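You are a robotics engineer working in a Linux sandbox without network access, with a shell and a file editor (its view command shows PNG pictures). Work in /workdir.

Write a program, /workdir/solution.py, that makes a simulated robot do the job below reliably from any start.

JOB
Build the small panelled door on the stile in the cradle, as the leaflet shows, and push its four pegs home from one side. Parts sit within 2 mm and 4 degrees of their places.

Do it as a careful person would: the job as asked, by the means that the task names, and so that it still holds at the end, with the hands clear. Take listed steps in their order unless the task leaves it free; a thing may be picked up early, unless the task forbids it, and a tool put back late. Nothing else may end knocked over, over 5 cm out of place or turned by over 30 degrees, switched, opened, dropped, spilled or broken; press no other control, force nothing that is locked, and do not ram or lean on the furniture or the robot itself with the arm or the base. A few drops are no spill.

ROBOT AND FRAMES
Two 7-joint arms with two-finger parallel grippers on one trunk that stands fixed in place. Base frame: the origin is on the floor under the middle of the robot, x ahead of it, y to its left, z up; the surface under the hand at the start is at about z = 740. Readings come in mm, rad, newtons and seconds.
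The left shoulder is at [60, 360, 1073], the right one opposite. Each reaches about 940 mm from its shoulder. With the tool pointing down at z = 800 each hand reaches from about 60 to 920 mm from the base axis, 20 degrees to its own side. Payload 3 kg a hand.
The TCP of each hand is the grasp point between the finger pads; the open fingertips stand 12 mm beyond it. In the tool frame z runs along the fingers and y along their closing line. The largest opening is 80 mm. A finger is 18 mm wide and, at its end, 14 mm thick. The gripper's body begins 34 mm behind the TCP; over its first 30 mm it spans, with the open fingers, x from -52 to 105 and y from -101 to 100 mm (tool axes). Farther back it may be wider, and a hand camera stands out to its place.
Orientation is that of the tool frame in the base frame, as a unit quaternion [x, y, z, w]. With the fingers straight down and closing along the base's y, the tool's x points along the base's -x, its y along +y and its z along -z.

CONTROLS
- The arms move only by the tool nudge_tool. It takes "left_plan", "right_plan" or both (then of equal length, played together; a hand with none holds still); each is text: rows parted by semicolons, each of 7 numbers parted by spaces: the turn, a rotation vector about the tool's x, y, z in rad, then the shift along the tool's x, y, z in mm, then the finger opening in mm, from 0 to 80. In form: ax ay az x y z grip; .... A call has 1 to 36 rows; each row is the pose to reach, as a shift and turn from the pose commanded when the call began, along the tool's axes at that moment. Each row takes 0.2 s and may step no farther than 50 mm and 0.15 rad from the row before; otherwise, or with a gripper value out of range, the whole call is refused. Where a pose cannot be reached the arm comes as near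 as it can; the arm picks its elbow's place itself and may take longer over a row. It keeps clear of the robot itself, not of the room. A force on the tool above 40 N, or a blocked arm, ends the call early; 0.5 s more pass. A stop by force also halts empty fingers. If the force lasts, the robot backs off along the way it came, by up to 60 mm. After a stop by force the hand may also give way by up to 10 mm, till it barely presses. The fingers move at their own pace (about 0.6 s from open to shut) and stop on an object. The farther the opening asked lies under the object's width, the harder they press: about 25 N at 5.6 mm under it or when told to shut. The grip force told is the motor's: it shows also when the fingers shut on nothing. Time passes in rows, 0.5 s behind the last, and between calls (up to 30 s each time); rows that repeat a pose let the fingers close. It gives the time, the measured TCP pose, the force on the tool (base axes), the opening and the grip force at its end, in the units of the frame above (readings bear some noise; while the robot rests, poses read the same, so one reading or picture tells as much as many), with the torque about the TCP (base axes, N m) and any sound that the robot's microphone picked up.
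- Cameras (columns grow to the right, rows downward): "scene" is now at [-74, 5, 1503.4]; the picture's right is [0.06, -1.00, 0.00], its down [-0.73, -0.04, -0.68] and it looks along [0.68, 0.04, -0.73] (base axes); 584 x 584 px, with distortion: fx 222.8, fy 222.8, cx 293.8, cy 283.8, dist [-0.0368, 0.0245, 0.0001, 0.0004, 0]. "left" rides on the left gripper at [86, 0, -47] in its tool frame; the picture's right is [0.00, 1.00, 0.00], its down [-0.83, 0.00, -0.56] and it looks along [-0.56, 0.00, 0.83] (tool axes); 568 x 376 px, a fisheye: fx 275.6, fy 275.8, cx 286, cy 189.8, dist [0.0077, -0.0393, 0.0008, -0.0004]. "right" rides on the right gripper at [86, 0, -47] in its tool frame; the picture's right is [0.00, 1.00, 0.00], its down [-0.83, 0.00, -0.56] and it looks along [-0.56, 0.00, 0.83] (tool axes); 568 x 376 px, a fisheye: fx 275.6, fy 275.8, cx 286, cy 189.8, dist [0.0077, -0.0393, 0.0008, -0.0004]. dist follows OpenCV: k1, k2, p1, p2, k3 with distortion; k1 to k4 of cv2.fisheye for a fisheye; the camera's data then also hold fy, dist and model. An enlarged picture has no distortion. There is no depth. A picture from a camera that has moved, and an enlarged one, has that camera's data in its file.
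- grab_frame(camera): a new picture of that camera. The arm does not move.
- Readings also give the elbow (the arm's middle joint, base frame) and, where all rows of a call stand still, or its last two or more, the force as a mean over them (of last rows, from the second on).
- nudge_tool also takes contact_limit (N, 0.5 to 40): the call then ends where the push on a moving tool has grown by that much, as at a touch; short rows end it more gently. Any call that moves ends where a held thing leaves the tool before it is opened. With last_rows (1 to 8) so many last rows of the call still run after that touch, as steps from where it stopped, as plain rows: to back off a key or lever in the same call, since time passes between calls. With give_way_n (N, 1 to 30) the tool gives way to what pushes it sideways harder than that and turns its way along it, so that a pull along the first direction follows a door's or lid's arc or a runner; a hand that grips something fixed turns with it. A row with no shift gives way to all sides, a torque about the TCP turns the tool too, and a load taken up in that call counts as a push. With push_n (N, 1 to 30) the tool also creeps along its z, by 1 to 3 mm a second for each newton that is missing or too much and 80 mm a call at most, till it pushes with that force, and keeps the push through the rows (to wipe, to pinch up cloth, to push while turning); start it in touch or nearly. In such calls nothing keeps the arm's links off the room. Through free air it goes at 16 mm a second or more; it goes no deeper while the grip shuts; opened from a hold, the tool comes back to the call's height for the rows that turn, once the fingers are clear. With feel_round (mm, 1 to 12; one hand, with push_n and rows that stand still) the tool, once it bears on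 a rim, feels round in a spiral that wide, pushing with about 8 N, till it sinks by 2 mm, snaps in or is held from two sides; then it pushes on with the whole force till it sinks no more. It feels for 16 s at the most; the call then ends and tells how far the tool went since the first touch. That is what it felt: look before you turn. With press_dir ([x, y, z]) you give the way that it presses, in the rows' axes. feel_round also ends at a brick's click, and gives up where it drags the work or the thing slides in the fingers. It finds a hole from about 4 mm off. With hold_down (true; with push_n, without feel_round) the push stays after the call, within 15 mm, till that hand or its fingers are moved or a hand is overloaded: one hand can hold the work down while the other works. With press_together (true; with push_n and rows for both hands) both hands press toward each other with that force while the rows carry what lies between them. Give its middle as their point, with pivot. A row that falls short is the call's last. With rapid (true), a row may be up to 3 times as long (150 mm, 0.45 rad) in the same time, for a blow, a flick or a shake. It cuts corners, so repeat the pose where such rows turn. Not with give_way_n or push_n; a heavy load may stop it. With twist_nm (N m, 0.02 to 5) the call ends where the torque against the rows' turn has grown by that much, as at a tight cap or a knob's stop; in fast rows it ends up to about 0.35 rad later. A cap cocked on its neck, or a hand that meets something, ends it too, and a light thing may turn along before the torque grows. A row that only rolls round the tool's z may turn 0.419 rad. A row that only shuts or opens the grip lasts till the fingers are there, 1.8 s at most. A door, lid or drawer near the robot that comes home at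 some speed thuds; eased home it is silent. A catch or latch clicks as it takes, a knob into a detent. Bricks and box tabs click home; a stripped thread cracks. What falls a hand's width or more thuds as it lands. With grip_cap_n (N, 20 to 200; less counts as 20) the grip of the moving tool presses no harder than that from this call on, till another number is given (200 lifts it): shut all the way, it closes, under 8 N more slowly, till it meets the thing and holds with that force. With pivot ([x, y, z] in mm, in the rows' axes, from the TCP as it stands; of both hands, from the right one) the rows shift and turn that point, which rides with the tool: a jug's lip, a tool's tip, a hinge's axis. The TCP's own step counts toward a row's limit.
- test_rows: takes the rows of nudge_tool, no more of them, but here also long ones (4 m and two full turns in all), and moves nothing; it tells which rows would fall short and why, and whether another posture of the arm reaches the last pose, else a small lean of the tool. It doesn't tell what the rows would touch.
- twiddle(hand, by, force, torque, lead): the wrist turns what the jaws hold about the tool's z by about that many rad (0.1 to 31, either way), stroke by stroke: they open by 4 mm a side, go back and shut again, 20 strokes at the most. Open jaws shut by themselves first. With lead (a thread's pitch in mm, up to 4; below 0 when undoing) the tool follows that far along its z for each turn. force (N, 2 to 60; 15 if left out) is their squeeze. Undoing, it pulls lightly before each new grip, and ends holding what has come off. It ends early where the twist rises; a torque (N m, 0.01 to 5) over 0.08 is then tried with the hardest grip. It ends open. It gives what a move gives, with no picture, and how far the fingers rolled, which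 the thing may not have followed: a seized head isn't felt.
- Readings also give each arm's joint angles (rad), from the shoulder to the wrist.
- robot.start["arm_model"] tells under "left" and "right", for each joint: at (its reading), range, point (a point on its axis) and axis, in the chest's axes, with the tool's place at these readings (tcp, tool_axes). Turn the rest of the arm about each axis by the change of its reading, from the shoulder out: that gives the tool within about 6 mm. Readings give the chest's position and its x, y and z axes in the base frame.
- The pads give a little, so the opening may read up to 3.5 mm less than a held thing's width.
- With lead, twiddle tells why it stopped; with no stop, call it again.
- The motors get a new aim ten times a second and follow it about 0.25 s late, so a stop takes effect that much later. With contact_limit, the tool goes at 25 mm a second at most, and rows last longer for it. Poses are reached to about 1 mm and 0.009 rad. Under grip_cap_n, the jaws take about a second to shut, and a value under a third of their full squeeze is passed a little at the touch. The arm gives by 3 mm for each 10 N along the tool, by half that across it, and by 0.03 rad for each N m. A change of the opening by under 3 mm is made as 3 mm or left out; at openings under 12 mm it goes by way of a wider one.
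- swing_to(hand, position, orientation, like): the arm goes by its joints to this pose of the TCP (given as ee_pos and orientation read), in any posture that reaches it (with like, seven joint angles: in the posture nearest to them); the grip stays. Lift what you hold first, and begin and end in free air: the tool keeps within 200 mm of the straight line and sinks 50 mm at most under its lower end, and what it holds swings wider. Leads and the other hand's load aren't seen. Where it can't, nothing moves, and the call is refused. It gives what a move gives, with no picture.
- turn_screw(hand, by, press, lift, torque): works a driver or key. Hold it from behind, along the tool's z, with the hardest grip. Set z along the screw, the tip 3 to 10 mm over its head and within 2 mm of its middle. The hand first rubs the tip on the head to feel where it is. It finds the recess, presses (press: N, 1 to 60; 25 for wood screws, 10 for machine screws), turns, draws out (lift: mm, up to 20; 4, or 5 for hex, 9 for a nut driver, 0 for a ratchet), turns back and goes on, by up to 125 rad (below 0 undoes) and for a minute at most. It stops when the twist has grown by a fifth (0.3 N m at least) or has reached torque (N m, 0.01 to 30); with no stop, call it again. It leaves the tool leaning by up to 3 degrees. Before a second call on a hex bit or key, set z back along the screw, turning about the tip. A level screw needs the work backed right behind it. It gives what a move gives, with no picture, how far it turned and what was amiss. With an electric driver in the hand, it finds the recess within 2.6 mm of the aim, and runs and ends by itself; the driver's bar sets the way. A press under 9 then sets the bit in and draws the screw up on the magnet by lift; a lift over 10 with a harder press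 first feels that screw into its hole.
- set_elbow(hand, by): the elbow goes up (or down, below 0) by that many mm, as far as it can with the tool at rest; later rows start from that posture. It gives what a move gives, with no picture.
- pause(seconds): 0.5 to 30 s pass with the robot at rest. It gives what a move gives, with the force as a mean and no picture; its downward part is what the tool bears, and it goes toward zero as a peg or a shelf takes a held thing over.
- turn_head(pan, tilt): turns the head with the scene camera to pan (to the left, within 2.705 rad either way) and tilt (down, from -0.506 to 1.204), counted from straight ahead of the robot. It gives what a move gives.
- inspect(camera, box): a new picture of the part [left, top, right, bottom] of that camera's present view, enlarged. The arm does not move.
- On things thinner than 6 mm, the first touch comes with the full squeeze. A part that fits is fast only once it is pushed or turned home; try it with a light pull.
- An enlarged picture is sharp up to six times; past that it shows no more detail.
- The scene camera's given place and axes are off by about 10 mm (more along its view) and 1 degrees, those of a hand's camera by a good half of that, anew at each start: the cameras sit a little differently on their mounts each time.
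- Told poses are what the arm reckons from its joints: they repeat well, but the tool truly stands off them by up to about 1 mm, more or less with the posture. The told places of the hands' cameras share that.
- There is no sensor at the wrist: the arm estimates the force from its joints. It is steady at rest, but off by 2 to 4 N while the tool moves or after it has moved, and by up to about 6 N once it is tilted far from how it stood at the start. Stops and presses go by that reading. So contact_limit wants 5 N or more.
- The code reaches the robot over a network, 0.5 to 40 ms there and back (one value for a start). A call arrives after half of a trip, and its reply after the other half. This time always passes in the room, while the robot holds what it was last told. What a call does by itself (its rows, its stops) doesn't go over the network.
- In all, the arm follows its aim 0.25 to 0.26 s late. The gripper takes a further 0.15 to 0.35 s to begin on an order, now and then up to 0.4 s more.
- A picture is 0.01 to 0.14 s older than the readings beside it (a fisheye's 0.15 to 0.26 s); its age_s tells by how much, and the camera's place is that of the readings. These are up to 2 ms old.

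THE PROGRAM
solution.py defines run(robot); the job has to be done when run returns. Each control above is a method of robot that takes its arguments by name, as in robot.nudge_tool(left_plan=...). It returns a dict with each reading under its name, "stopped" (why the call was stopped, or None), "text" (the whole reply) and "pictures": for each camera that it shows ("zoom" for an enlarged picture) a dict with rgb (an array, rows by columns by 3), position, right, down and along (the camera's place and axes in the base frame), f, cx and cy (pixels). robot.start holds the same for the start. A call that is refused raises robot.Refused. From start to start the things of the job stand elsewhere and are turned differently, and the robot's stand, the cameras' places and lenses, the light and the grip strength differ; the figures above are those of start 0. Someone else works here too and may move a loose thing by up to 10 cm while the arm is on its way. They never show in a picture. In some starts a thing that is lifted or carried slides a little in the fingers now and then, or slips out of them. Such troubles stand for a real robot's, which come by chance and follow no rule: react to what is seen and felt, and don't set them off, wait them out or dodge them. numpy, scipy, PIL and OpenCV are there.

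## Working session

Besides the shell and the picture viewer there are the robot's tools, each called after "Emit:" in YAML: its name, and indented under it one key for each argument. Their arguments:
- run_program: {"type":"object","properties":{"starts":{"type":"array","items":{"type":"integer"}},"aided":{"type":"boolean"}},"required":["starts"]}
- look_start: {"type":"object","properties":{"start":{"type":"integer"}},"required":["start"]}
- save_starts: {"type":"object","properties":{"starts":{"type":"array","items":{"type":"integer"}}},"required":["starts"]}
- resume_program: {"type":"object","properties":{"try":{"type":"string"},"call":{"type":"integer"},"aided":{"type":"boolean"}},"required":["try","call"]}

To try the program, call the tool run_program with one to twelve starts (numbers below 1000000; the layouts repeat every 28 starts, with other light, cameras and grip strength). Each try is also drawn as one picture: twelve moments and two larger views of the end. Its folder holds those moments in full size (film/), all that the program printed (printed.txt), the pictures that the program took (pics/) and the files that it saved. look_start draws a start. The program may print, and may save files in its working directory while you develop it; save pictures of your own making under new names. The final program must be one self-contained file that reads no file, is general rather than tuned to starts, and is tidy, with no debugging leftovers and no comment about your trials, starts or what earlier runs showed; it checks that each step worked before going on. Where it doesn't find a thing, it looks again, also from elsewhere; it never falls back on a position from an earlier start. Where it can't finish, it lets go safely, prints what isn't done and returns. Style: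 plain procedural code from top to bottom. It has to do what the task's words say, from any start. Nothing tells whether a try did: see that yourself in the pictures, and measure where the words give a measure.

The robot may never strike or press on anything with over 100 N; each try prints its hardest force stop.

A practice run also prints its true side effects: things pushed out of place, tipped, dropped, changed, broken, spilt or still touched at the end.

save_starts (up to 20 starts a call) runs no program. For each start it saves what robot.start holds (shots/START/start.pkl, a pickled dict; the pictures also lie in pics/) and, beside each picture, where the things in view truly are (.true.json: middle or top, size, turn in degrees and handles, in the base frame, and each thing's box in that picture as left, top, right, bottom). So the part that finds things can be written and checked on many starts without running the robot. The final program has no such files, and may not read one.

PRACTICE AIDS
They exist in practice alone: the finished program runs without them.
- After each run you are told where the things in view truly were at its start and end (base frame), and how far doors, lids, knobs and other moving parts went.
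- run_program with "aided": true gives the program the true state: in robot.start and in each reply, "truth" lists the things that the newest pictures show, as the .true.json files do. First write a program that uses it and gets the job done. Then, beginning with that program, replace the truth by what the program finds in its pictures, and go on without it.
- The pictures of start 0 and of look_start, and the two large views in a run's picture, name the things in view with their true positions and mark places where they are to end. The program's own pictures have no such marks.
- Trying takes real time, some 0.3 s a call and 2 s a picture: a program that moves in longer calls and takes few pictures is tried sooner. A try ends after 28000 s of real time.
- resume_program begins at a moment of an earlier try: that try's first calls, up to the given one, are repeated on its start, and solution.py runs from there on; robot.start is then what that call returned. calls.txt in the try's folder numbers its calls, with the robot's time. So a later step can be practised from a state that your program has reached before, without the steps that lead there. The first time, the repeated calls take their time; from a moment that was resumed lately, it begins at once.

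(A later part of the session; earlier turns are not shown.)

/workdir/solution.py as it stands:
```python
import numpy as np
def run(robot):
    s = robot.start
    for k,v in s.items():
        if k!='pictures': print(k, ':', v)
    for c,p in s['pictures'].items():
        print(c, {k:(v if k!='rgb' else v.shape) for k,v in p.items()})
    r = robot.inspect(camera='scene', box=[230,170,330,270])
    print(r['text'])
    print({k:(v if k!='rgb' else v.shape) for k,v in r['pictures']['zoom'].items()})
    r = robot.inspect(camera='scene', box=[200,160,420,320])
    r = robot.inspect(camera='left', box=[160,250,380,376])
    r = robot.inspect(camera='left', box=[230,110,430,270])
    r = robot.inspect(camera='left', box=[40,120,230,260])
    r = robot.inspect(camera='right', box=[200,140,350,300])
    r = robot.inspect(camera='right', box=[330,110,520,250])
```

View /workdir/runs/002_start0/film.png

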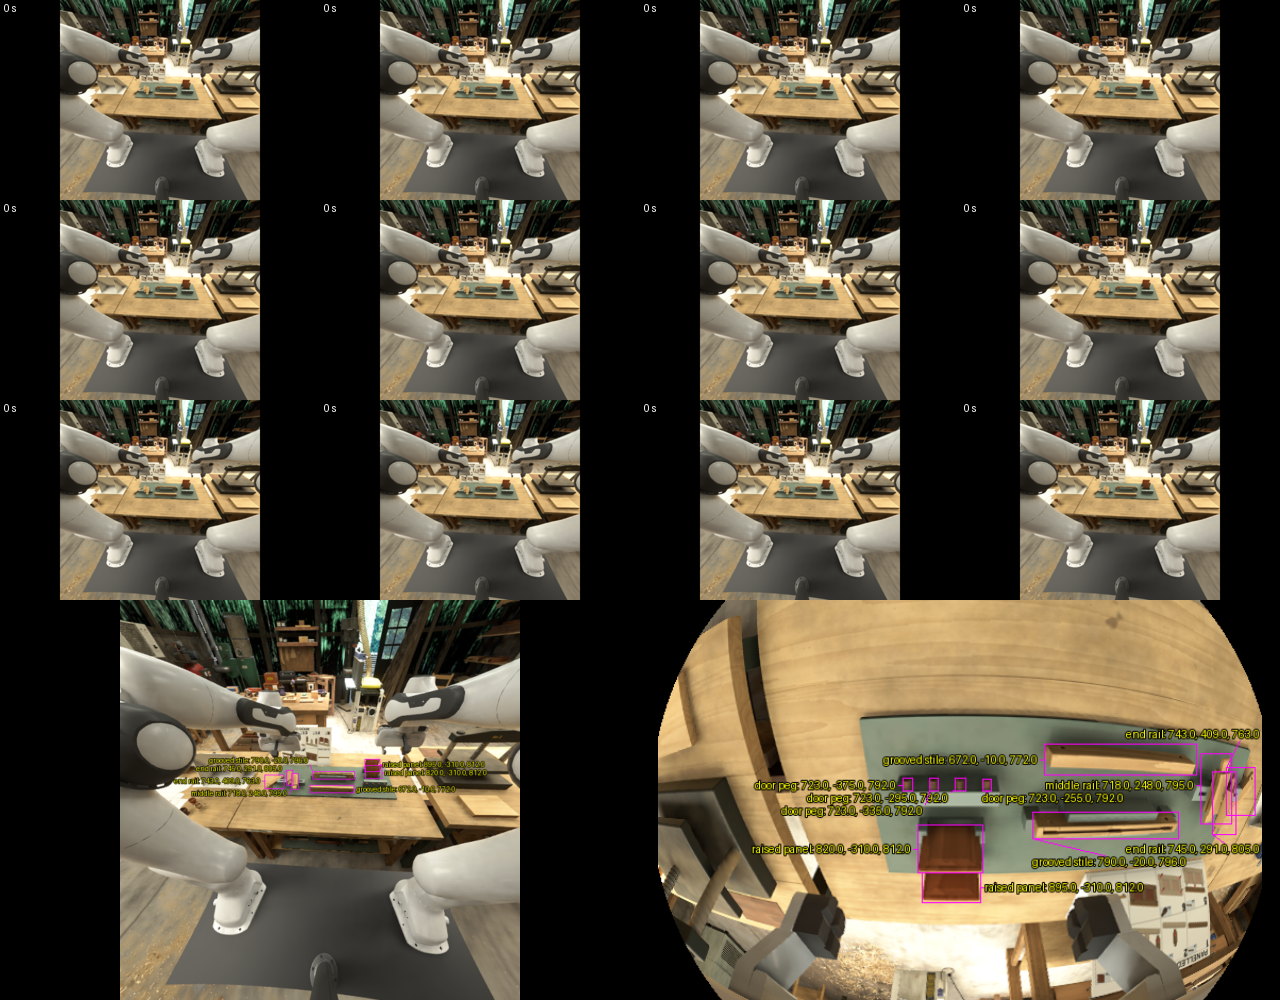

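View /workdir/runs/002_start0/pics/001_zoom.png

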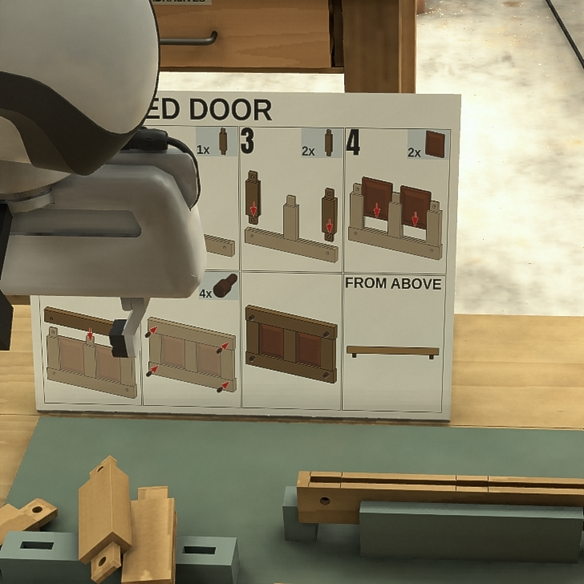

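View /workdir/runs/002_start0/pics/003_zoom.png

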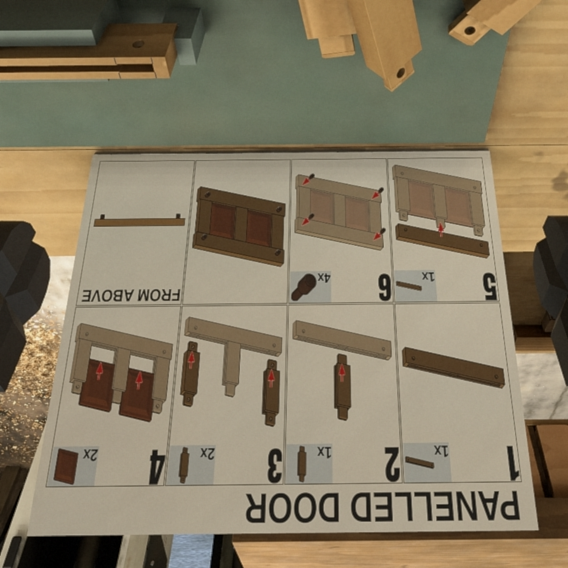

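View /workdir/runs/002_start0/pics/004_zoom.png

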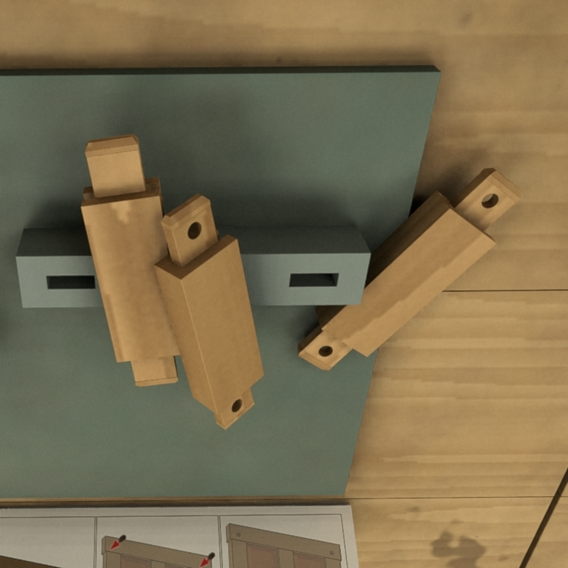

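View /workdir/runs/002_start0/pics/006_zoom.png

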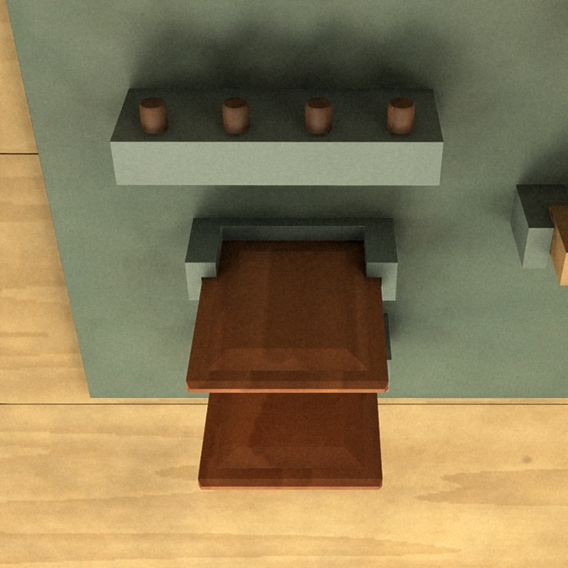

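View /workdir/runs/002_start0/pics/007_zoom.png

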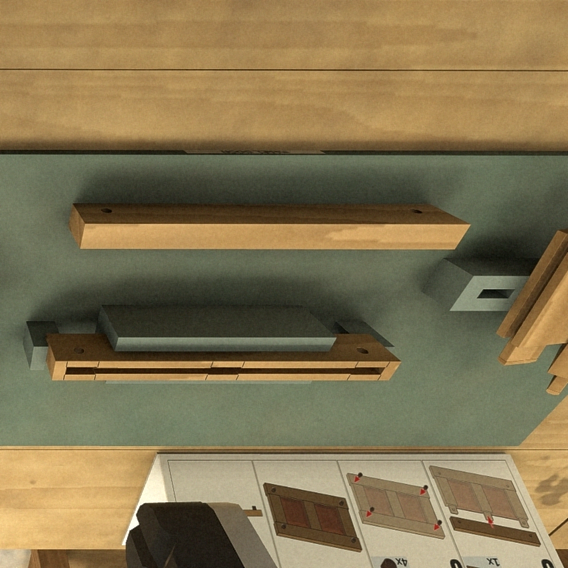

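```bash
cd /workdir; cat > /tmp/t.py <<'EOF'
import json,glob,pickle
for s in range(14):
    th={}
    for c in ['scene','left','right']:
        for t in json.load(open(f'shots/{s}/pics/000_{c}.true.json'))['things']:
            th[(t['name'],tuple(t['centre']))]=t
    st=pickle.load(open(f'shots/{s}/start.pkl','rb'))
    print('start',s, st['left_ee_pos'], st['right_ee_pos'], st['chest position'], st['head pan, tilt'])
    for k in sorted(th):
        t=th[k]
        print('   ',t['name'],t['centre'],t['size'],t['yaw'],t.get('tilt'),t.get('foot_top_z'), {k:v for k,v in t.items() if k not in ('name','centre','size','yaw','tilt','foot_top_z','box')} or '')
EOF
python3 /tmp/t.py
python3 - <<'EOF'
from PIL import Image
import numpy as np
ims=[]
for s in range(14):
    ims.append(np.hstack([np.array(Image.open(f'/workdir/shots/{s}/pics/000_{c}.png').convert('RGB')) for c in ['right','left']]))
Image.fromarray(np.vstack(ims[1:5])).save('/tmp/m1.png')
Image.fromarray(np.vstack(ims[5:9])).save('/tmp/m2.png')
Image.fromarray(np.vstack(ims[9:13])).save('/tmp/m3.png')
EOF
```

```text
start 0 [585.9, 247.4, 1081.6] [566.8, -295.1, 1125.0] [-0.0, 0.1, 1073.0] [0.056, 0.819]
    door peg [723.0, -375.0, 792.0] [13.0, 13.0, 35.0] -90.0 93 [784.0, 799.0] 
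    door peg [723.0, -335.0, 792.0] [13.0, 13.0, 35.0] -90.0 93 [784.0, 799.0] 
    door peg [723.0, -295.0, 792.0] [13.0, 13.0, 35.0] -90.0 93 [784.0, 799.0] 
    door peg [723.0, -255.0, 792.0] [13.0, 13.0, 35.0] -90.0 93 [784.0, 799.0] 
    end rail [743.0, 409.0, 763.0] [40.0, 22.0, 162.0] 54.0 90 [752.0, 774.0] 
    end rail [745.0, 291.0, 805.0] [40.0, 22.0, 162.0] 106.0 86 [779.0, 832.0] 
    grooved stile [672.0, -10.0, 772.0] [300.0, 22.0, 40.0] -90.0 180 [752.0, 792.0] 
    grooved stile [790.0, -20.0, 796.0] [300.0, 22.0, 40.0] -90.0 0 [776.0, 816.0] 
    middle rail [718.0, 248.0, 795.0] [40.0, 22.0, 162.0] -82.0 90 [784.0, 806.0] 
    raised panel [820.0, -310.0, 812.0] [98.0, 14.0, 117.0] -90.0 0 [753.0, 870.0] 
    raised panel [895.0, -310.0, 812.0] [98.0, 14.0, 117.0] -90.0 0 [753.0, 870.0] 
start 1 [508.2, 202.3, 1111.1] [556.1, -267.9, 1130.0] [-0.2, 0.1, 1072.9] [0.101, 0.777]
    door peg [723.0, -325.0, 792.0] [13.0, 13.0, 35.0] -90.0 93 [784.0, 799.0] 
    door peg [723.0, -285.0, 792.0] [13.0, 13.0, 35.0] -90.0 93 [784.0, 799.0] 
    door peg [723.0, -245.0, 792.0] [13.0, 13.0, 35.0] -90.0 93 [784.0, 799.0] 
    door peg [723.0, -205.0, 792.0] [13.0, 13.0, 35.0] -90.0 93 [784.0, 799.0] 
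    end rail [801.0, 447.0, 763.0] [40.0, 22.0, 162.0] 62.0 90 [752.0, 774.0] 
    end rail [806.0, 330.0, 763.0] [40.0, 22.0, 162.0] -33.0 90 [752.0, 774.0] 
    grooved stile [672.0, 40.0, 772.0] [300.0, 22.0, 40.0] -90.0 180 [752.0, 792.0] 
    grooved stile [790.0, 30.0, 796.0] [300.0, 22.0, 40.0] -90.0 0 [776.0, 816.0] 
    middle rail [714.0, 361.0, 795.0] [40.0, 22.0, 162.0] -66.0 90 [784.0, 806.0] 
    raised panel [820.0, -260.0, 812.0] [98.0, 14.0, 117.0] -90.0 0 [753.0, 870.0] 
    raised panel [895.0, -260.0, 812.0] [98.0, 14.0, 117.0] -90.0 0 [753.0, 870.0] 
start 2 [646.2, 232.7, 1040.0] [552.2, -246.3, 1048.4] [0.0, 0.1, 1072.9] [-0.072, 0.913]
    door jig board [790.0, -20.0, 772.0] [860.0, 340.0, 64.0] -90.0 0 [740.0, 804.0] 
    door peg [723.0, -375.0, 792.0] [13.0, 13.0, 35.0] -90.0 93 [784.0, 799.0] 
    door peg [723.0, -335.0, 792.0] [13.0, 13.0, 35.0] -90.0 93 [784.0, 799.0] 
    door peg [723.0, -295.0, 792.0] [13.0, 13.0, 35.0] -90.0 93 [784.0, 799.0] 
    door peg [723.0, -255.0, 792.0] [13.0, 13.0, 35.0] -90.0 93 [784.0, 799.0] 
    end rail [740.0, 420.0, 760.0] [40.0, 22.0, 162.0] 97.0 92 [739.0, 781.0] 
    end rail [823.0, 357.0, 763.0] [40.0, 22.0, 162.0] 122.0 90 [752.0, 774.0] 
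    grooved stile [672.0, -10.0, 772.0] [300.0, 22.0, 40.0] -90.0 180 [752.0, 792.0] 
    grooved stile [790.0, -20.0, 796.0] [300.0, 22.0, 40.0] -90.0 0 [776.0, 816.0] 
    middle rail [799.0, 216.0, 763.0] [40.0, 22.0, 162.0] -40.0 90 [752.0, 774.0] 
    raised panel [820.0, -310.0, 812.0] [98.0, 14.0, 117.0] -90.0 0 [753.0, 870.0] 
    raised panel [895.0, -310.0, 812.0] [98.0, 14.0, 117.0] -90.0 0 [753.0, 870.0] 
start 3 [625.4, 183.5, 1068.9] [520.4, -369.5, 1134.3] [-0.0, 0.0, 1073.0] [-0.003, 0.738]
    door jig board [790.0, -70.0, 772.0] [860.0, 340.0, 64.0] -90.0 0 [740.0, 804.0] 
    door peg [723.0, -425.0, 792.0] [13.0, 13.0, 35.0] -90.0 93 [784.0, 799.0] 
    door peg [723.0, -385.0, 792.0] [13.0, 13.0, 35.0] -90.0 93 [784.0, 799.0] 
    door peg [723.0, -345.0, 792.0] [13.0, 13.0, 35.0] -90.0 93 [784.0, 799.0] 
    door peg [723.0, -305.0, 792.0] [13.0, 13.0, 35.0] -90.0 93 [784.0, 799.0] 
    end rail [648.0, 413.0, 760.0] [40.0, 22.0, 162.0] -121.0 90 [740.0, 780.0] 
    end rail [832.0, 176.0, 763.0] [40.0, 22.0, 162.0] -62.0 90 [752.0, 774.0] 
    grooved stile [672.0, -60.0, 772.0] [300.0, 22.0, 40.0] -90.0 180 [752.0, 792.0] 
    grooved stile [790.0, -70.0, 796.0] [300.0, 22.0, 40.0] -90.0 0 [776.0, 816.0] 
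    middle rail [846.0, 282.0, 763.0] [40.0, 22.0, 162.0] 87.0 90 [752.0, 774.0] 
    raised panel [820.0, -360.0, 812.0] [98.0, 14.0, 117.0] -90.0 0 [753.0, 870.0] 
    raised panel [895.0, -360.0, 812.0] [98.0, 14.0, 117.0] -90.0 0 [753.0, 870.0] 
start 4 [607.1, 252.7, 1066.8] [547.1, -260.8, 1059.4] [0.2, 0.0, 1073.0] [-0.049, 0.714]
    door peg [723.0, -375.0, 792.0] [13.0, 13.0, 35.0] -90.0 93 [784.0, 799.0] 
    door peg [723.0, -335.0, 792.0] [13.0, 13.0, 35.0] -90.0 93 [784.0, 799.0] 
    door peg [723.0, -295.0, 792.0] [13.0, 13.0, 35.0] -90.0 93 [784.0, 799.0] 
    door peg [723.0, -255.0, 792.0] [13.0, 13.0, 35.0] -90.0 93 [784.0, 799.0] 
    end rail [763.0, 166.0, 775.0] [40.0, 22.0, 162.0] 151.0 90 [752.0, 797.0] 
    end rail [829.0, 360.0, 763.0] [40.0, 22.0, 162.0] 43.0 90 [752.0, 774.0] 
    grooved stile [672.0, -10.0, 772.0] [300.0, 22.0, 40.0] -90.0 180 [752.0, 792.0] 
    grooved stile [790.0, -21.0, 796.0] [300.0, 22.0, 40.0] -90.0 0 [776.0, 816.0] 
    middle rail [804.0, 303.0, 763.0] [40.0, 22.0, 162.0] 27.0 90 [752.0, 774.0] 
    raised panel [820.0, -310.0, 812.0] [98.0, 14.0, 117.0] -90.0 0 [753.0, 870.0] 
    raised panel [895.0, -310.0, 812.0] [98.0, 14.0, 117.0] -90.0 0 [753.0, 870.0] 
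start 5 [582.8, 244.7, 1135.2] [485.1, -183.9, 1072.7] [-0.0, 0.2, 1073.2] [0.091, 0.723]
    door peg [723.0, -275.0, 792.0] [13.0, 13.0, 35.0] -90.0 93 [784.0, 799.0] 
    door peg [723.0, -235.0, 792.0] [13.0, 13.0, 35.0] -90.0 93 [784.0, 799.0] 
    door peg [723.0, -195.0, 792.0] [13.0, 13.0, 35.0] -90.0 93 [784.0, 799.0] 
    door peg [723.0, -155.0, 792.0] [13.0, 13.0, 35.0] -90.0 93 [784.0, 799.0] 
    end rail [716.0, 333.0, 795.0] [40.0, 22.0, 162.0] 89.0 90 [784.0, 806.0] 
    end rail [790.0, 516.0, 762.0] [40.0, 22.0, 162.0] -122.0 97 [736.0, 787.0] 
    grooved stile [672.0, 90.0, 772.0] [300.0, 22.0, 40.0] -90.0 180 [752.0, 792.0] 
    grooved stile [790.0, 80.0, 796.0] [300.0, 22.0, 40.0] -90.0 0 [776.0, 816.0] 
    middle rail [704.0, 406.0, 792.0] [40.0, 22.0, 162.0] -90.0 118 [744.0, 840.0] 
    raised panel [820.0, -210.0, 812.0] [98.0, 14.0, 117.0] -90.0 0 [753.0, 870.0] 
    raised panel [895.0, -210.0, 812.0] [98.0, 14.0, 117.0] -90.0 0 [753.0, 870.0] 
start 6 [531.3, 164.4, 1114.0] [511.2, -411.0, 1111.6] [0.1, 0.2, 1073.0] [-0.009, 0.719]
    door peg [723.0, -475.0, 792.0] [13.0, 13.0, 35.0] -90.0 93 [784.0, 799.0] 
    door peg [723.0, -435.0, 792.0] [13.0, 13.0, 35.0] -90.0 93 [784.0, 799.0] 
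    door peg [723.0, -395.0, 792.0] [13.0, 13.0, 35.0] -90.0 93 [784.0, 799.0] 
    door peg [723.0, -355.0, 792.0] [13.0, 13.0, 35.0] -90.0 93 [784.0, 799.0] 
    end rail [805.0, 291.0, 763.0] [40.0, 22.0, 162.0] -180.0 90 [752.0, 774.0] 
    end rail [873.0, 110.0, 763.0] [40.0, 22.0, 162.0] 92.0 90 [752.0, 774.0] 
    grooved stile [672.0, -110.0, 772.0] [300.0, 22.0, 40.0] -90.0 180 [752.0, 792.0] 
    grooved stile [790.0, -120.0, 796.0] [300.0, 22.0, 40.0] -90.0 0 [776.0, 816.0] 
    middle rail [717.0, 155.0, 795.0] [40.0, 22.0, 162.0] 96.0 90 [784.0, 806.0] 
    raised panel [820.0, -410.0, 812.0] [98.0, 14.0, 117.0] -90.0 0 [753.0, 870.0] 
    raised panel [895.0, -410.0, 812.0] [98.0, 14.0, 117.0] -90.0 0 [753.0, 870.0] 
start 7 [487.6, 294.4, 1065.1] [545.5, -227.4, 1026.5] [0.1, -0.1, 1073.0] [0.168, 0.637]
    door peg [723.0, -275.0, 792.0] [13.0, 13.0, 35.0] -90.0 93 [784.0, 799.0] 
    door peg [723.0, -235.0, 792.0] [13.0, 13.0, 35.0] -90.0 93 [784.0, 799.0] 
    door peg [723.0, -195.0, 792.0] [13.0, 13.0, 35.0] -90.0 93 [784.0, 799.0] 
    door peg [723.0, -155.0, 792.0] [13.0, 13.0, 35.0] -90.0 93 [784.0, 799.0] 
    end rail [760.0, 440.0, 793.0] [40.0, 22.0, 162.0] 124.0 82 [770.0, 817.0] 
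    end rail [852.0, 361.0, 763.0] [40.0, 22.0, 162.0] 6.0 90 [752.0, 774.0] 
    grooved stile [672.0, 90.0, 772.0] [300.0, 22.0, 40.0] -90.0 180 [752.0, 792.0] 
    grooved stile [790.0, 80.0, 796.0] [300.0, 22.0, 40.0] -90.0 0 [776.0, 816.0] 
    middle rail [794.0, 429.0, 763.0] [40.0, 22.0, 162.0] 13.0 90 [752.0, 774.0] 
    raised panel [820.0, -210.0, 812.0] [98.0, 14.0, 117.0] -90.0 0 [753.0, 870.0] 
    raised panel [895.0, -210.0, 812.0] [98.0, 14.0, 117.0] -90.0 0 [753.0, 870.0] 
start 8 [494.4, 301.9, 1112.1] [660.1, -191.4, 1129.4] [-0.1, -0.0, 1073.0] [0.152, 0.785]
    door peg [723.0, -275.0, 792.0] [13.0, 13.0, 35.0] -90.0 93 [784.0, 799.0] 
    door peg [723.0, -235.0, 792.0] [13.0, 13.0, 35.0] -90.0 93 [784.0, 799.0] 
    door peg [723.0, -195.0, 792.0] [13.0, 13.0, 35.0] -90.0 93 [784.0, 799.0] 
    door peg [723.0, -155.0, 792.0] [13.0, 13.0, 35.0] -90.0 93 [784.0, 799.0] 
    end rail [776.0, 320.0, 783.0] [40.0, 22.0, 162.0] -10.0 72 [743.0, 823.0] 
    end rail [837.0, 444.0, 763.0] [40.0, 22.0, 162.0] -112.0 90 [752.0, 774.0] 
    grooved stile [672.0, 90.0, 772.0] [300.0, 22.0, 40.0] -90.0 180 [752.0, 792.0] 
    grooved stile [790.0, 80.0, 796.0] [300.0, 22.0, 40.0] -90.0 0 [776.0, 816.0] 
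    middle rail [828.0, 316.0, 763.0] [40.0, 22.0, 162.0] -65.0 90 [752.0, 774.0] 
    raised panel [820.0, -210.0, 812.0] [98.0, 14.0, 117.0] -90.0 0 [753.0, 870.0] 
    raised panel [895.0, -210.0, 812.0] [98.0, 14.0, 117.0] -90.0 0 [753.0, 870.0] 
start 9 [623.6, 203.3, 1063.2] [557.8, -274.6, 1028.5] [0.1, 0.0, 1072.9] [0.042, 0.712]
    door jig board [790.0, -20.0, 772.0] [860.0, 340.0, 64.0] -90.0 0 [740.0, 804.0] 
    door peg [723.0, -375.0, 792.0] [13.0, 13.0, 35.0] -90.0 93 [784.0, 799.0] 
    door peg [723.0, -335.0, 792.0] [13.0, 13.0, 35.0] -90.0 93 [784.0, 799.0] 
    door peg [723.0, -295.0, 792.0] [13.0, 13.0, 35.0] -90.0 93 [784.0, 799.0] 
    door peg [723.0, -255.0, 792.0] [13.0, 13.0, 35.0] -90.0 93 [784.0, 799.0] 
    end rail [753.0, 423.0, 759.0] [40.0, 22.0, 162.0] 102.0 93 [738.0, 781.0] 
    end rail [844.0, 324.0, 763.0] [40.0, 22.0, 162.0] -166.0 90 [752.0, 774.0] 
    grooved stile [672.0, -10.0, 772.0] [300.0, 22.0, 40.0] -90.0 180 [752.0, 792.0] 
    grooved stile [790.0, -20.0, 796.0] [300.0, 22.0, 40.0] -90.0 0 [776.0, 816.0] 
    middle rail [793.0, 262.0, 763.0] [40.0, 22.0, 162.0] -17.0 90 [752.0, 774.0] 
    raised panel [820.0, -310.0, 812.0] [98.0, 14.0, 117.0] -90.0 0 [753.0, 870.0] 
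    raised panel [895.0, -310.0, 812.0] [98.0, 14.0, 117.0] -90.0 0 [753.0, 870.0] 
start 10 [586.6, 235.4, 1134.7] [480.7, -268.0, 1030.4] [-0.0, -0.1, 1073.1] [-0.019, 0.689]
    door peg [723.0, -375.0, 792.0] [13.0, 13.0, 35.0] -90.0 93 [784.0, 799.0] 
    door peg [723.0, -335.0, 792.0] [13.0, 13.0, 35.0] -90.0 93 [784.0, 799.0] 
    door peg [723.0, -295.0, 792.0] [13.0, 13.0, 35.0] -90.0 93 [784.0, 799.0] 
    door peg [723.0, -255.0, 792.0] [13.0, 13.0, 35.0] -90.0 93 [784.0, 799.0] 
    end rail [702.0, 361.0, 791.0] [40.0, 22.0, 162.0] 96.0 117 [744.0, 838.0] 
    end rail [856.0, 325.0, 781.0] [40.0, 22.0, 162.0] 94.0 108 [744.0, 818.0] 
    grooved stile [672.0, -10.0, 772.0] [300.0, 22.0, 40.0] -90.0 180 [752.0, 792.0] 
    grooved stile [790.0, -20.0, 796.0] [300.0, 22.0, 40.0] -90.0 0 [776.0, 816.0] 
    middle rail [820.0, 302.0, 763.0] [40.0, 22.0, 162.0] -7.0 90 [752.0, 774.0] 
    raised panel [820.0, -310.0, 812.0] [98.0, 14.0, 117.0] -90.0 0 [753.0, 870.0] 
    raised panel [895.0, -310.0, 812.0] [98.0, 14.0, 117.0] -90.0 0 [753.0, 870.0] 
start 11 [547.5, 162.0, 1088.0] [488.5, -188.6, 1134.6] [0.0, 0.1, 1073.0] [-0.009, 0.707]
    door peg [723.0, -375.0, 792.0] [13.0, 13.0, 35.0] -90.0 93 [784.0, 799.0] 
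    door peg [723.0, -335.0, 792.0] [13.0, 13.0, 35.0] -90.0 93 [784.0, 799.0] 
    door peg [723.0, -295.0, 792.0] [13.0, 13.0, 35.0] -90.0 93 [784.0, 799.0] 
    door peg [723.0, -255.0, 792.0] [13.0, 13.0, 35.0] -90.0 93 [784.0, 799.0] 
    end rail [729.0, 219.0, 795.0] [40.0, 22.0, 162.0] -58.0 90 [784.0, 806.0] 
    end rail [858.0, 248.0, 763.0] [40.0, 22.0, 162.0] 25.0 90 [752.0, 774.0] 
    grooved stile [672.0, -10.0, 772.0] [300.0, 22.0, 40.0] -90.0 180 [752.0, 792.0] 
    grooved stile [790.0, -20.0, 796.0] [300.0, 22.0, 40.0] -90.0 0 [776.0, 816.0] 
    middle rail [769.0, 393.0, 763.0] [40.0, 22.0, 162.0] 1.0 90 [752.0, 774.0] 
    raised panel [820.0, -310.0, 812.0] [98.0, 14.0, 117.0] -90.0 0 [753.0, 870.0] 
    raised panel [895.0, -310.0, 812.0] [98.0, 14.0, 117.0] -90.0 0 [753.0, 870.0] 
start 12 [544.6, 250.8, 1129.2] [352.1, -661.6, 1029.9] [-0.0, -0.0, 1073.1] [-0.072, 0.864]
    door peg [723.0, -375.0, 792.0] [13.0, 13.0, 35.0] -90.0 93 [784.0, 799.0] 
    door peg [723.0, -335.0, 792.0] [13.0, 13.0, 35.0] -90.0 93 [784.0, 799.0] 
    door peg [723.0, -295.0, 792.0] [13.0, 13.0, 35.0] -90.0 93 [784.0, 799.0] 
    door peg [723.0, -255.0, 792.0] [13.0, 13.0, 35.0] -90.0 93 [784.0, 799.0] 
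    end rail [808.0, 213.0, 763.0] [40.0, 22.0, 162.0] 35.0 90 [752.0, 774.0] 
    end rail [863.0, 385.0, 763.0] [40.0, 22.0, 162.0] -77.0 90 [752.0, 774.0] 
    grooved stile [672.0, -10.0, 772.0] [300.0, 22.0, 40.0] -90.0 180 [752.0, 792.0] 
    grooved stile [790.0, -20.0, 796.0] [300.0, 22.0, 40.0] -90.0 0 [776.0, 816.0] 
    middle rail [838.0, 322.0, 763.0] [40.0, 22.0, 162.0] 105.0 90 [752.0, 774.0] 
    plywood panel [530.0, -900.0, 812.0] [220.0, 150.0, 24.0] -88.0 0 [800.0, 824.0] 
    raised panel [820.0, -310.0, 812.0] [98.0, 14.0, 117.0] -90.0 0 [753.0, 870.0] 
    raised panel [895.0, -310.0, 812.0] [98.0, 14.0, 117.0] -90.0 0 [753.0, 870.0] 
start 13 [528.3, 200.9, 1046.1] [595.1, -253.9, 1066.6] [-0.0, 0.2, 1073.0] [0.157, 0.586]
    door jig board [790.0, 80.0, 772.0] [860.0, 340.0, 64.0] -90.0 0 [740.0, 804.0] 
    door peg [723.0, -275.0, 792.0] [13.0, 13.0, 35.0] -90.0 93 [784.0, 799.0] 
    door peg [723.0, -235.0, 792.0] [13.0, 13.0, 35.0] -90.0 93 [784.0, 799.0] 
    door peg [723.0, -195.0, 792.0] [13.0, 13.0, 35.0] -90.0 93 [784.0, 799.0] 
    door peg [723.0, -155.0, 792.0] [13.0, 13.0, 35.0] -90.0 93 [784.0, 799.0] 
    end rail [776.0, 293.0, 782.0] [40.0, 22.0, 162.0] -11.0 78 [746.0, 818.0] 
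    end rail [813.0, 453.0, 763.0] [40.0, 22.0, 162.0] -45.0 90 [752.0, 774.0] 
    grooved stile [672.0, 90.0, 772.0] [300.0, 22.0, 40.0] -90.0 180 [752.0, 792.0] 
    grooved stile [790.0, 80.0, 796.0] [300.0, 22.0, 40.0] -90.0 0 [776.0, 816.0] 
    middle rail [856.0, 370.0, 763.0] [40.0, 22.0, 162.0] 138.0 90 [752.0, 774.0] 
    raised panel [820.0, -210.0, 812.0] [98.0, 14.0, 117.0] -90.0 0 [753.0, 870.0] 
    raised panel [895.0, -210.0, 812.0] [98.0, 14.0, 117.0] -90.0 0 [753.0, 870.0] 
```

View /tmp/m1.png

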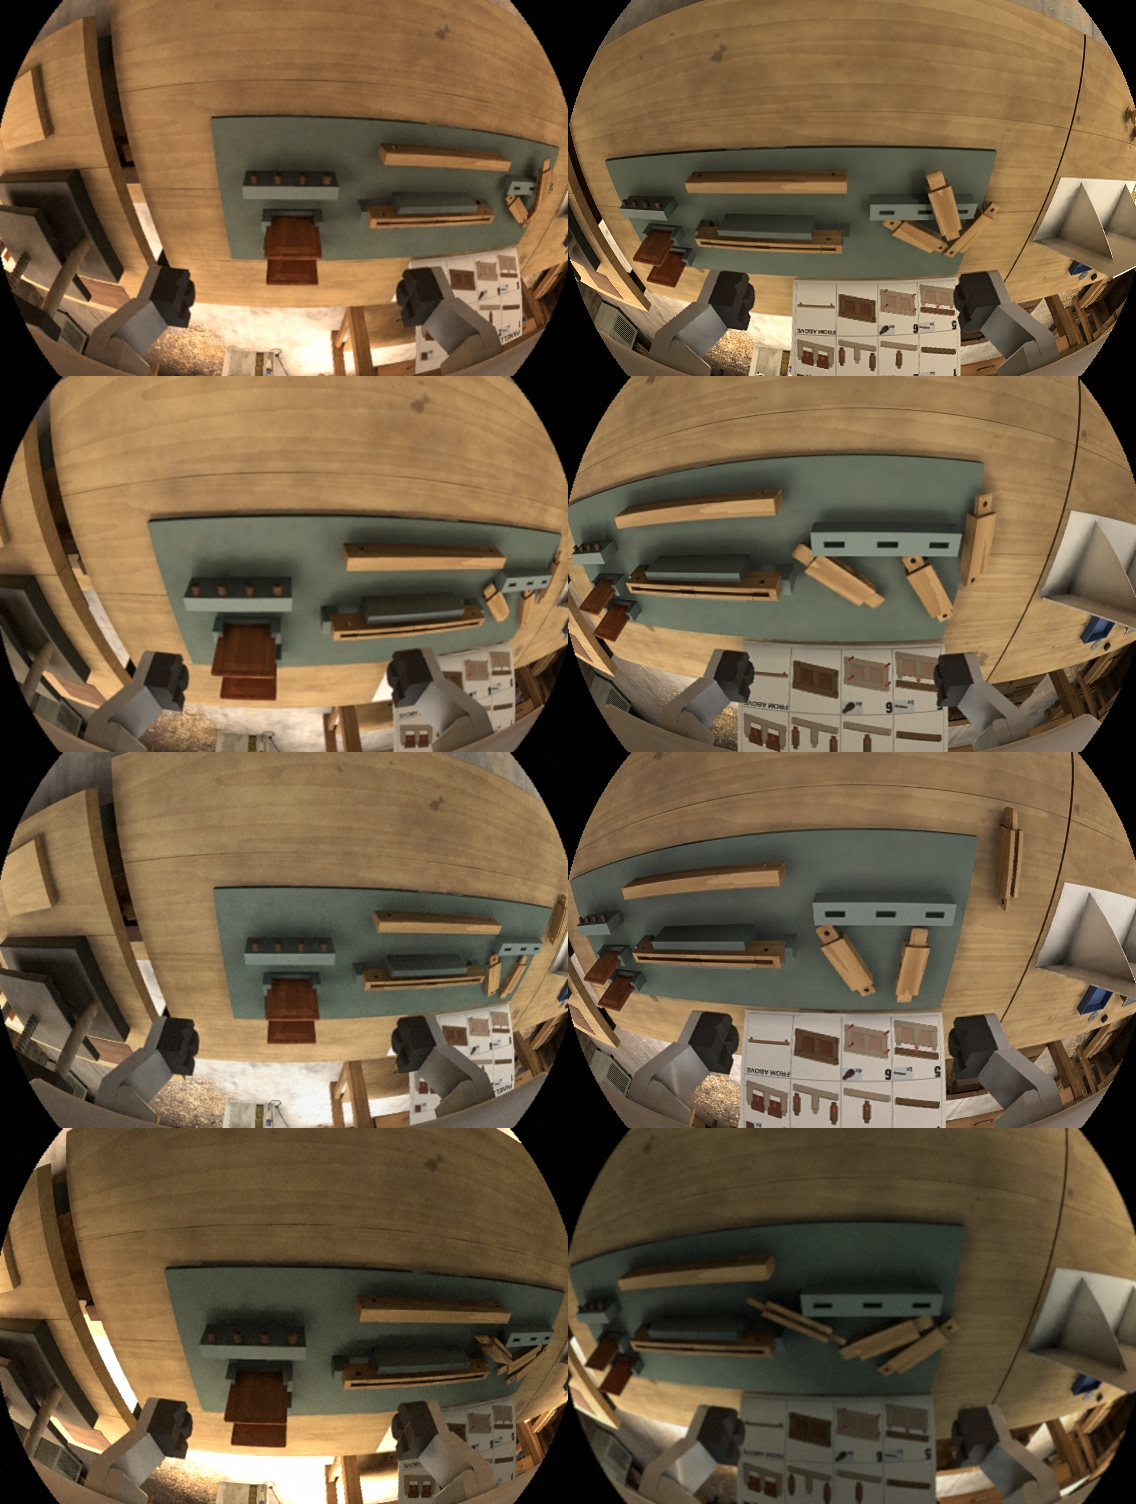

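```bash
cd /workdir; python3 - <<'EOF'
from PIL import Image
import numpy as np, cv2, json
ims=[]
for s in range(14):
    im=np.array(Image.open(f'/workdir/shots/{s}/pics/000_left.png').convert('RGB'))
    th=[t for t in json.load(open(f'shots/{s}/pics/000_left.true.json'))['things'] if 'rail' in t['name']]
    b=np.array([t['box'] for t in th]); cx=(b[:,0].min()+b[:,2].max())//2; cy=(b[:,1].min()+b[:,3].max())//2
    c=cv2.getRectSubPix(im,(220,180),(float(cx),float(cy)))
    c=cv2.resize(c,None,fx=1.7,fy=1.7,interpolation=cv2.INTER_CUBIC)
    cv2.putText(c,str(s),(5,25),0,1,(255,255,0),2)
    ims.append(c)
Image.fromarray(np.vstack([np.hstack(ims[5+3*i:8+3*i]) for i in range(3)])).save('/tmp/m2.png')
EOF
```

```text
(no output)
```

View /tmp/m2.png

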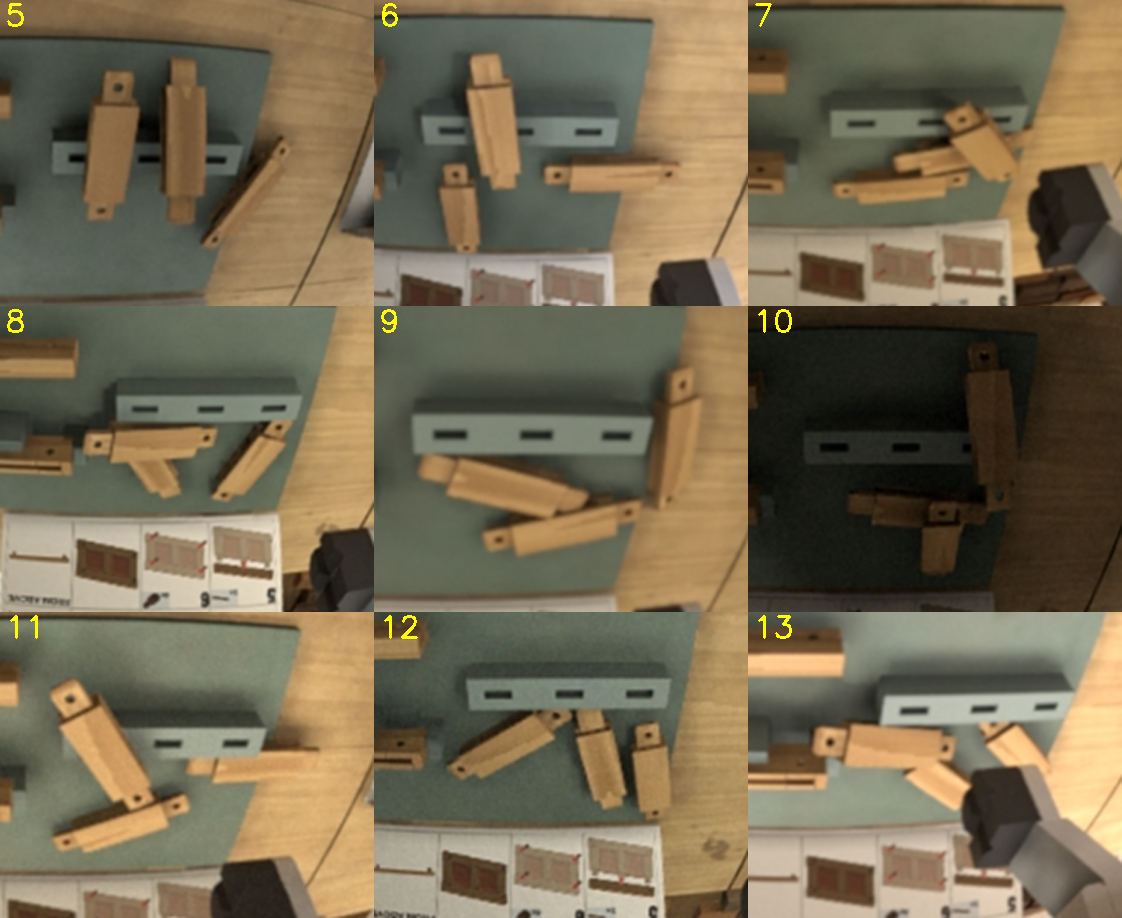

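```bash
mkdir -p /workdir/dev; cd /workdir; cat > dev/ex_head.py <<'EOF'
import time, pickle
import numpy as np
from scipy.spatial.transform import Rotation as Rot
S = {}
def note(r):
    S['r'] = r
    return r
def pose(h):
    r = S['r']
    return np.array(r[h+'_ee_pos'], float), Rot.from_quat(r[h+'_orientation']).as_matrix()
def rows_to(h, p, R, grip, step=45., turn=0.13):
    p0, R0 = pose(h)
    d = R0.T @ (np.array(p, float) - p0); w = Rot.from_matrix(R0.T @ R).as_rotvec()
    n = int(max(1, np.ceil(np.linalg.norm(d)/step), np.ceil(np.linalg.norm(w)/turn)))
    return ';'.join(' '.join('%.4f' % v for v in [*(w*k/n), *(d*k/n), grip]) for k in range(1, n+1))
def go(robot, h, p, R, grip=80, **kw):
    t=time.time()
    r = note(robot.nudge_tool(**{h+'_plan': rows_to(h, p, R, grip)}, **kw))
    q, Q = pose(h)
    print(h, 'go', np.round(p,1), 'err', np.round(q-p,2), np.round(Rot.from_matrix(R.T@Q).as_rotvec(),4), r['stopped'], list(r['pictures']), 'F', r[h+'_contact_force'], r[h+'_joint angles'], 'wall %.1f'%(time.time()-t))
    return r
DOWN = np.array([[-1,0,0],[0,1,0],[0,0,-1.]])
def tool(yaw=0, pitch=0, roll=0):
    return Rot.from_euler('z', yaw, degrees=True).as_matrix() @ Rot.from_euler('y', -pitch, degrees=True).as_matrix() @ Rot.from_euler('x', roll, degrees=True).as_matrix() @ DOWN
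CAM = np.array([86,0,-47.]); ALONG=np.array([-.56,0,.8285])
def view(robot, h, target, dist, R, zooms=(2,)):
    p = np.array(target,float) - R@(CAM+ALONG*dist)
    go(robot, h, p, R)
    for z in zooms:
        w = 284/z
        t=time.time()
        r = robot.inspect(camera=h, box=[int(286-w), int(190-w), int(286+w), int(190+w)])
        print('   zoom', r['text'], r['pictures']['zoom']['rgb'].shape, 'wall %.1f'%(time.time()-t))
EOF
cat dev/ex_head.py > solution.py; cat >> solution.py <<'EOF'
def run(robot):
    note(robot.start)
    Y=-70
    r=go(robot,'right',[560,-450,1100],tool()); print(r['text'])
    view(robot,'left',[790,Y+125,816],220,tool(0,-30),(2,5))
    view(robot,'left',[790,Y,816],220,tool(0,-30),(2,5))
    view(robot,'left',[790,Y+125,816],200,tool(0,20),(2,5))
    view(robot,'left',[790,Y+125,816],200,tool(-80,0),(2,5))
    view(robot,'left',[648,413,770],220,tool(0,-30),(2,))
    view(robot,'left',[648,413,770],220,tool(-60,10),(2,))
    view(robot,'left',[648,413,770],220,tool(60,10),(2,))
    view(robot,'left',[840,230,770],260,tool(0,-20),(2,))
    view(robot,'left',[840,230,770],260,tool(-70,10),(2,))
    view(robot,'left',[840,230,770],260,tool(70,10),(2,))
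    go(robot,'left',[560,450,1100],tool())
    view(robot,'right',[720,Y-295,792],200,tool(0,20),(2,5))
    view(robot,'right',[720,Y-295,792],200,tool(0,-30),(2,5))
    view(robot,'right',[820,Y-290,820],240,tool(0,20),(2,))
    view(robot,'right',[850,Y-290,830],240,tool(80,10),(2,))
    view(robot,'right',[820,Y-290,830],260,tool(0,-25),(2,))
    view(robot,'right',[790,Y-125,816],200,tool(80,10),(2,5))
EOF
```

```text
(no output)
```

Emit:
run_program:
  starts: [3]

```text
start 3: the program ran to its end; ended at 43 s after 41 calls; force stops 0; side effects: none; picture: runs/003_start3/film.png
truly, at the start (base frame, mm): end rail middle [832.0, 176.0, 763.0], turned -62.0 degrees; end rail middle [648.0, 413.0, 760.0], turned -121.0 degrees; middle rail middle [846.0, 282.0, 763.0], turned 87.0 degrees; raised panel middle [820.0, -360.0, 812.0], turned -90.0 degrees; raised panel middle [895.0, -360.0, 812.0], turned -90.0 degrees; grooved stile middle [672.0, -60.0, 772.0], turned -90.0 degrees; door peg middle [723.0, -305.0, 792.0], turned -90.0 degrees; door peg middle [723.0, -345.0, 792.0], turned -90.0 degrees; door peg middle [723.0, -385.0, 792.0], turned -90.0 degrees; door peg middle [723.0, -425.0, 792.0], turned -90.0 degrees; grooved stile middle [790.0, -70.0, 796.0], turned -90.0 degrees; door jig board middle [790.0, -70.0, 772.0], turned -90.0 degrees
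truly, at the end (base frame, mm): end rail middle [832.0, 176.0, 763.0], turned -62.0 degrees; end rail middle [648.0, 413.0, 760.0], turned -121.0 degrees; middle rail middle [846.0, 282.0, 763.0], turned 87.0 degrees; raised panel middle [820.0, -360.0, 812.0], turned -90.0 degrees; raised panel middle [895.0, -360.0, 812.0], turned -90.0 degrees; grooved stile middle [672.0, -60.0, 772.0], turned -90.0 degrees; door peg middle [723.0, -305.0, 792.0], turned -90.0 degrees; door peg middle [723.0, -345.0, 792.0], turned -90.0 degrees; door peg middle [723.0, -385.0, 792.0], turned -90.0 degrees; door peg middle [723.0, -425.0, 792.0], turned -90.0 degrees; grooved stile middle [790.0, -70.0, 796.0], turned -90.0 degrees; door jig board middle [790.0, -70.0, 772.0], turned -90.0 degrees
 [1.8, -0.6, -1.3] [0.113, 1.199, 0.065, 0.457, -0.017, 1.745, 0.339] wall 1.2
   zoom 1.62 times; it has an f, cx and cy of its own (568, 568, 3) wall 0.6
left go [809.9 312.6 925.5] err [ 0.08  0.56 -0.3 ] [-0.0039  0.0013  0.0014] None [] F [0.4, -1.2, 1.6] [-0.215, 0.784, 0.34, 1.347, -0.094, 0.976, -1.15] wall 1.3
   zoom 1.62 times; it has an f, cx and cy of its own (568, 568, 3) wall 0.8
left go [809.9 147.4 925.5] err [ 0.38 -0.26  0.7 ] [ 0.0013  0.0046 -0.0039] None [] F [-0.1, -1.6, 2.4] [0.449, 0.944, -0.237, 1.019, 0.024, 1.183, 1.524] wall 1.8
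   zoom 1.62 times; it has an f, cx and cy of its own (568, 568, 3) wall 0.6
left go [ 560  450 1100] err [0.6 0.  1.3] [0.002 0.002 0.004] None [] F [1.5, -1.3, -0.6] [0.126, -0.145, -0.291, 2.149, -0.044, 1.133, -0.147] wall 1.0
right go [ 655.  -365.   894.6] err [-0.57  0.1   1.35] [ 0.0039 -0.0006 -0.0007] None [] F [-0.9, -0.4, 0.9] [0.021, 0.309, -0.026, 2.299, 0.03, 0.185, -0.031] wall 1.0
   zoom 1.62 times; it has an f, cx and cy of its own (568, 568, 3) wall 0.6
   zoom 4.88 times; it has an f, cx and cy of its own (568, 568, 3) wall 0.5
right go [ 756.8 -365.   907.8] err [-3.33  0.2  -1.6 ] [-0.0009 -0.0327 -0.0044] None [] F [1.7, 0.7, -0.4] [0.003, 1.121, -0.026, 0.675, 0.019, 1.836, -0.016] wall 1.0
   zoom 1.62 times; it has an f, cx and cy of its own (568, 568, 3) wall 0.6
   zoom 4.88 times; it has an f, cx and cy of its own (568, 568, 3) wall 0.5
right go [ 722.6 -360.   946.1] err [-0.59 -0.2  -0.03] [ 0.0036  0.0033 -0.0027] None [] F [1.1, 0.3, -1.0] [0.03, 0.363, -0.03, 2.039, 0.019, 0.394, -0.014] wall 0.9
   zoom 1.62 times; it has an f, cx and cy of its own (568, 568, 3) wall 0.8
right go [ 837.1 -432.9  971.1] err [0.16 0.01 0.77] [-0.0014 -0.0045  0.0005] None [] F [0.0, 0.1, 0.2] [-0.286, 0.92, 0.283, 0.953, -0.047, 1.279, -1.497] wall 1.1
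   zoom 1.62 times; it has an f, cx and cy of its own (568, 568, 3) wall 0.6
right go [ 837.2 -360.  1007.8] err [ -1.56 -48.8  -25.62] [ 0.1187 -0.3419 -0.9303] None [] F [0.6, 0.0, 0.3] [-0.112, 1.136, 0.134, 0.483, -0.08, 1.618, -0.979] wall 0.7
   zoom 1.62 times; it has an f, cx and cy of its own (568, 568, 3) wall 0.6
right go [ 782.  -240.5  928.4] err [-0.87 -0.39  0.22] [ 0.0015 -0.0018 -0.0013] None [] F [1.1, 0.6, 0.2] [-0.07, 0.7, 0.258, 1.456, 0.003, 0.948, -1.274] wall 0.8
   zoom 1.62 times; it has an f, cx and cy of its own (568, 568, 3) wall 0.8
   zoom 4.88 times; it has an f, cx and cy of its own (568, 568, 3) wall 0.5
```

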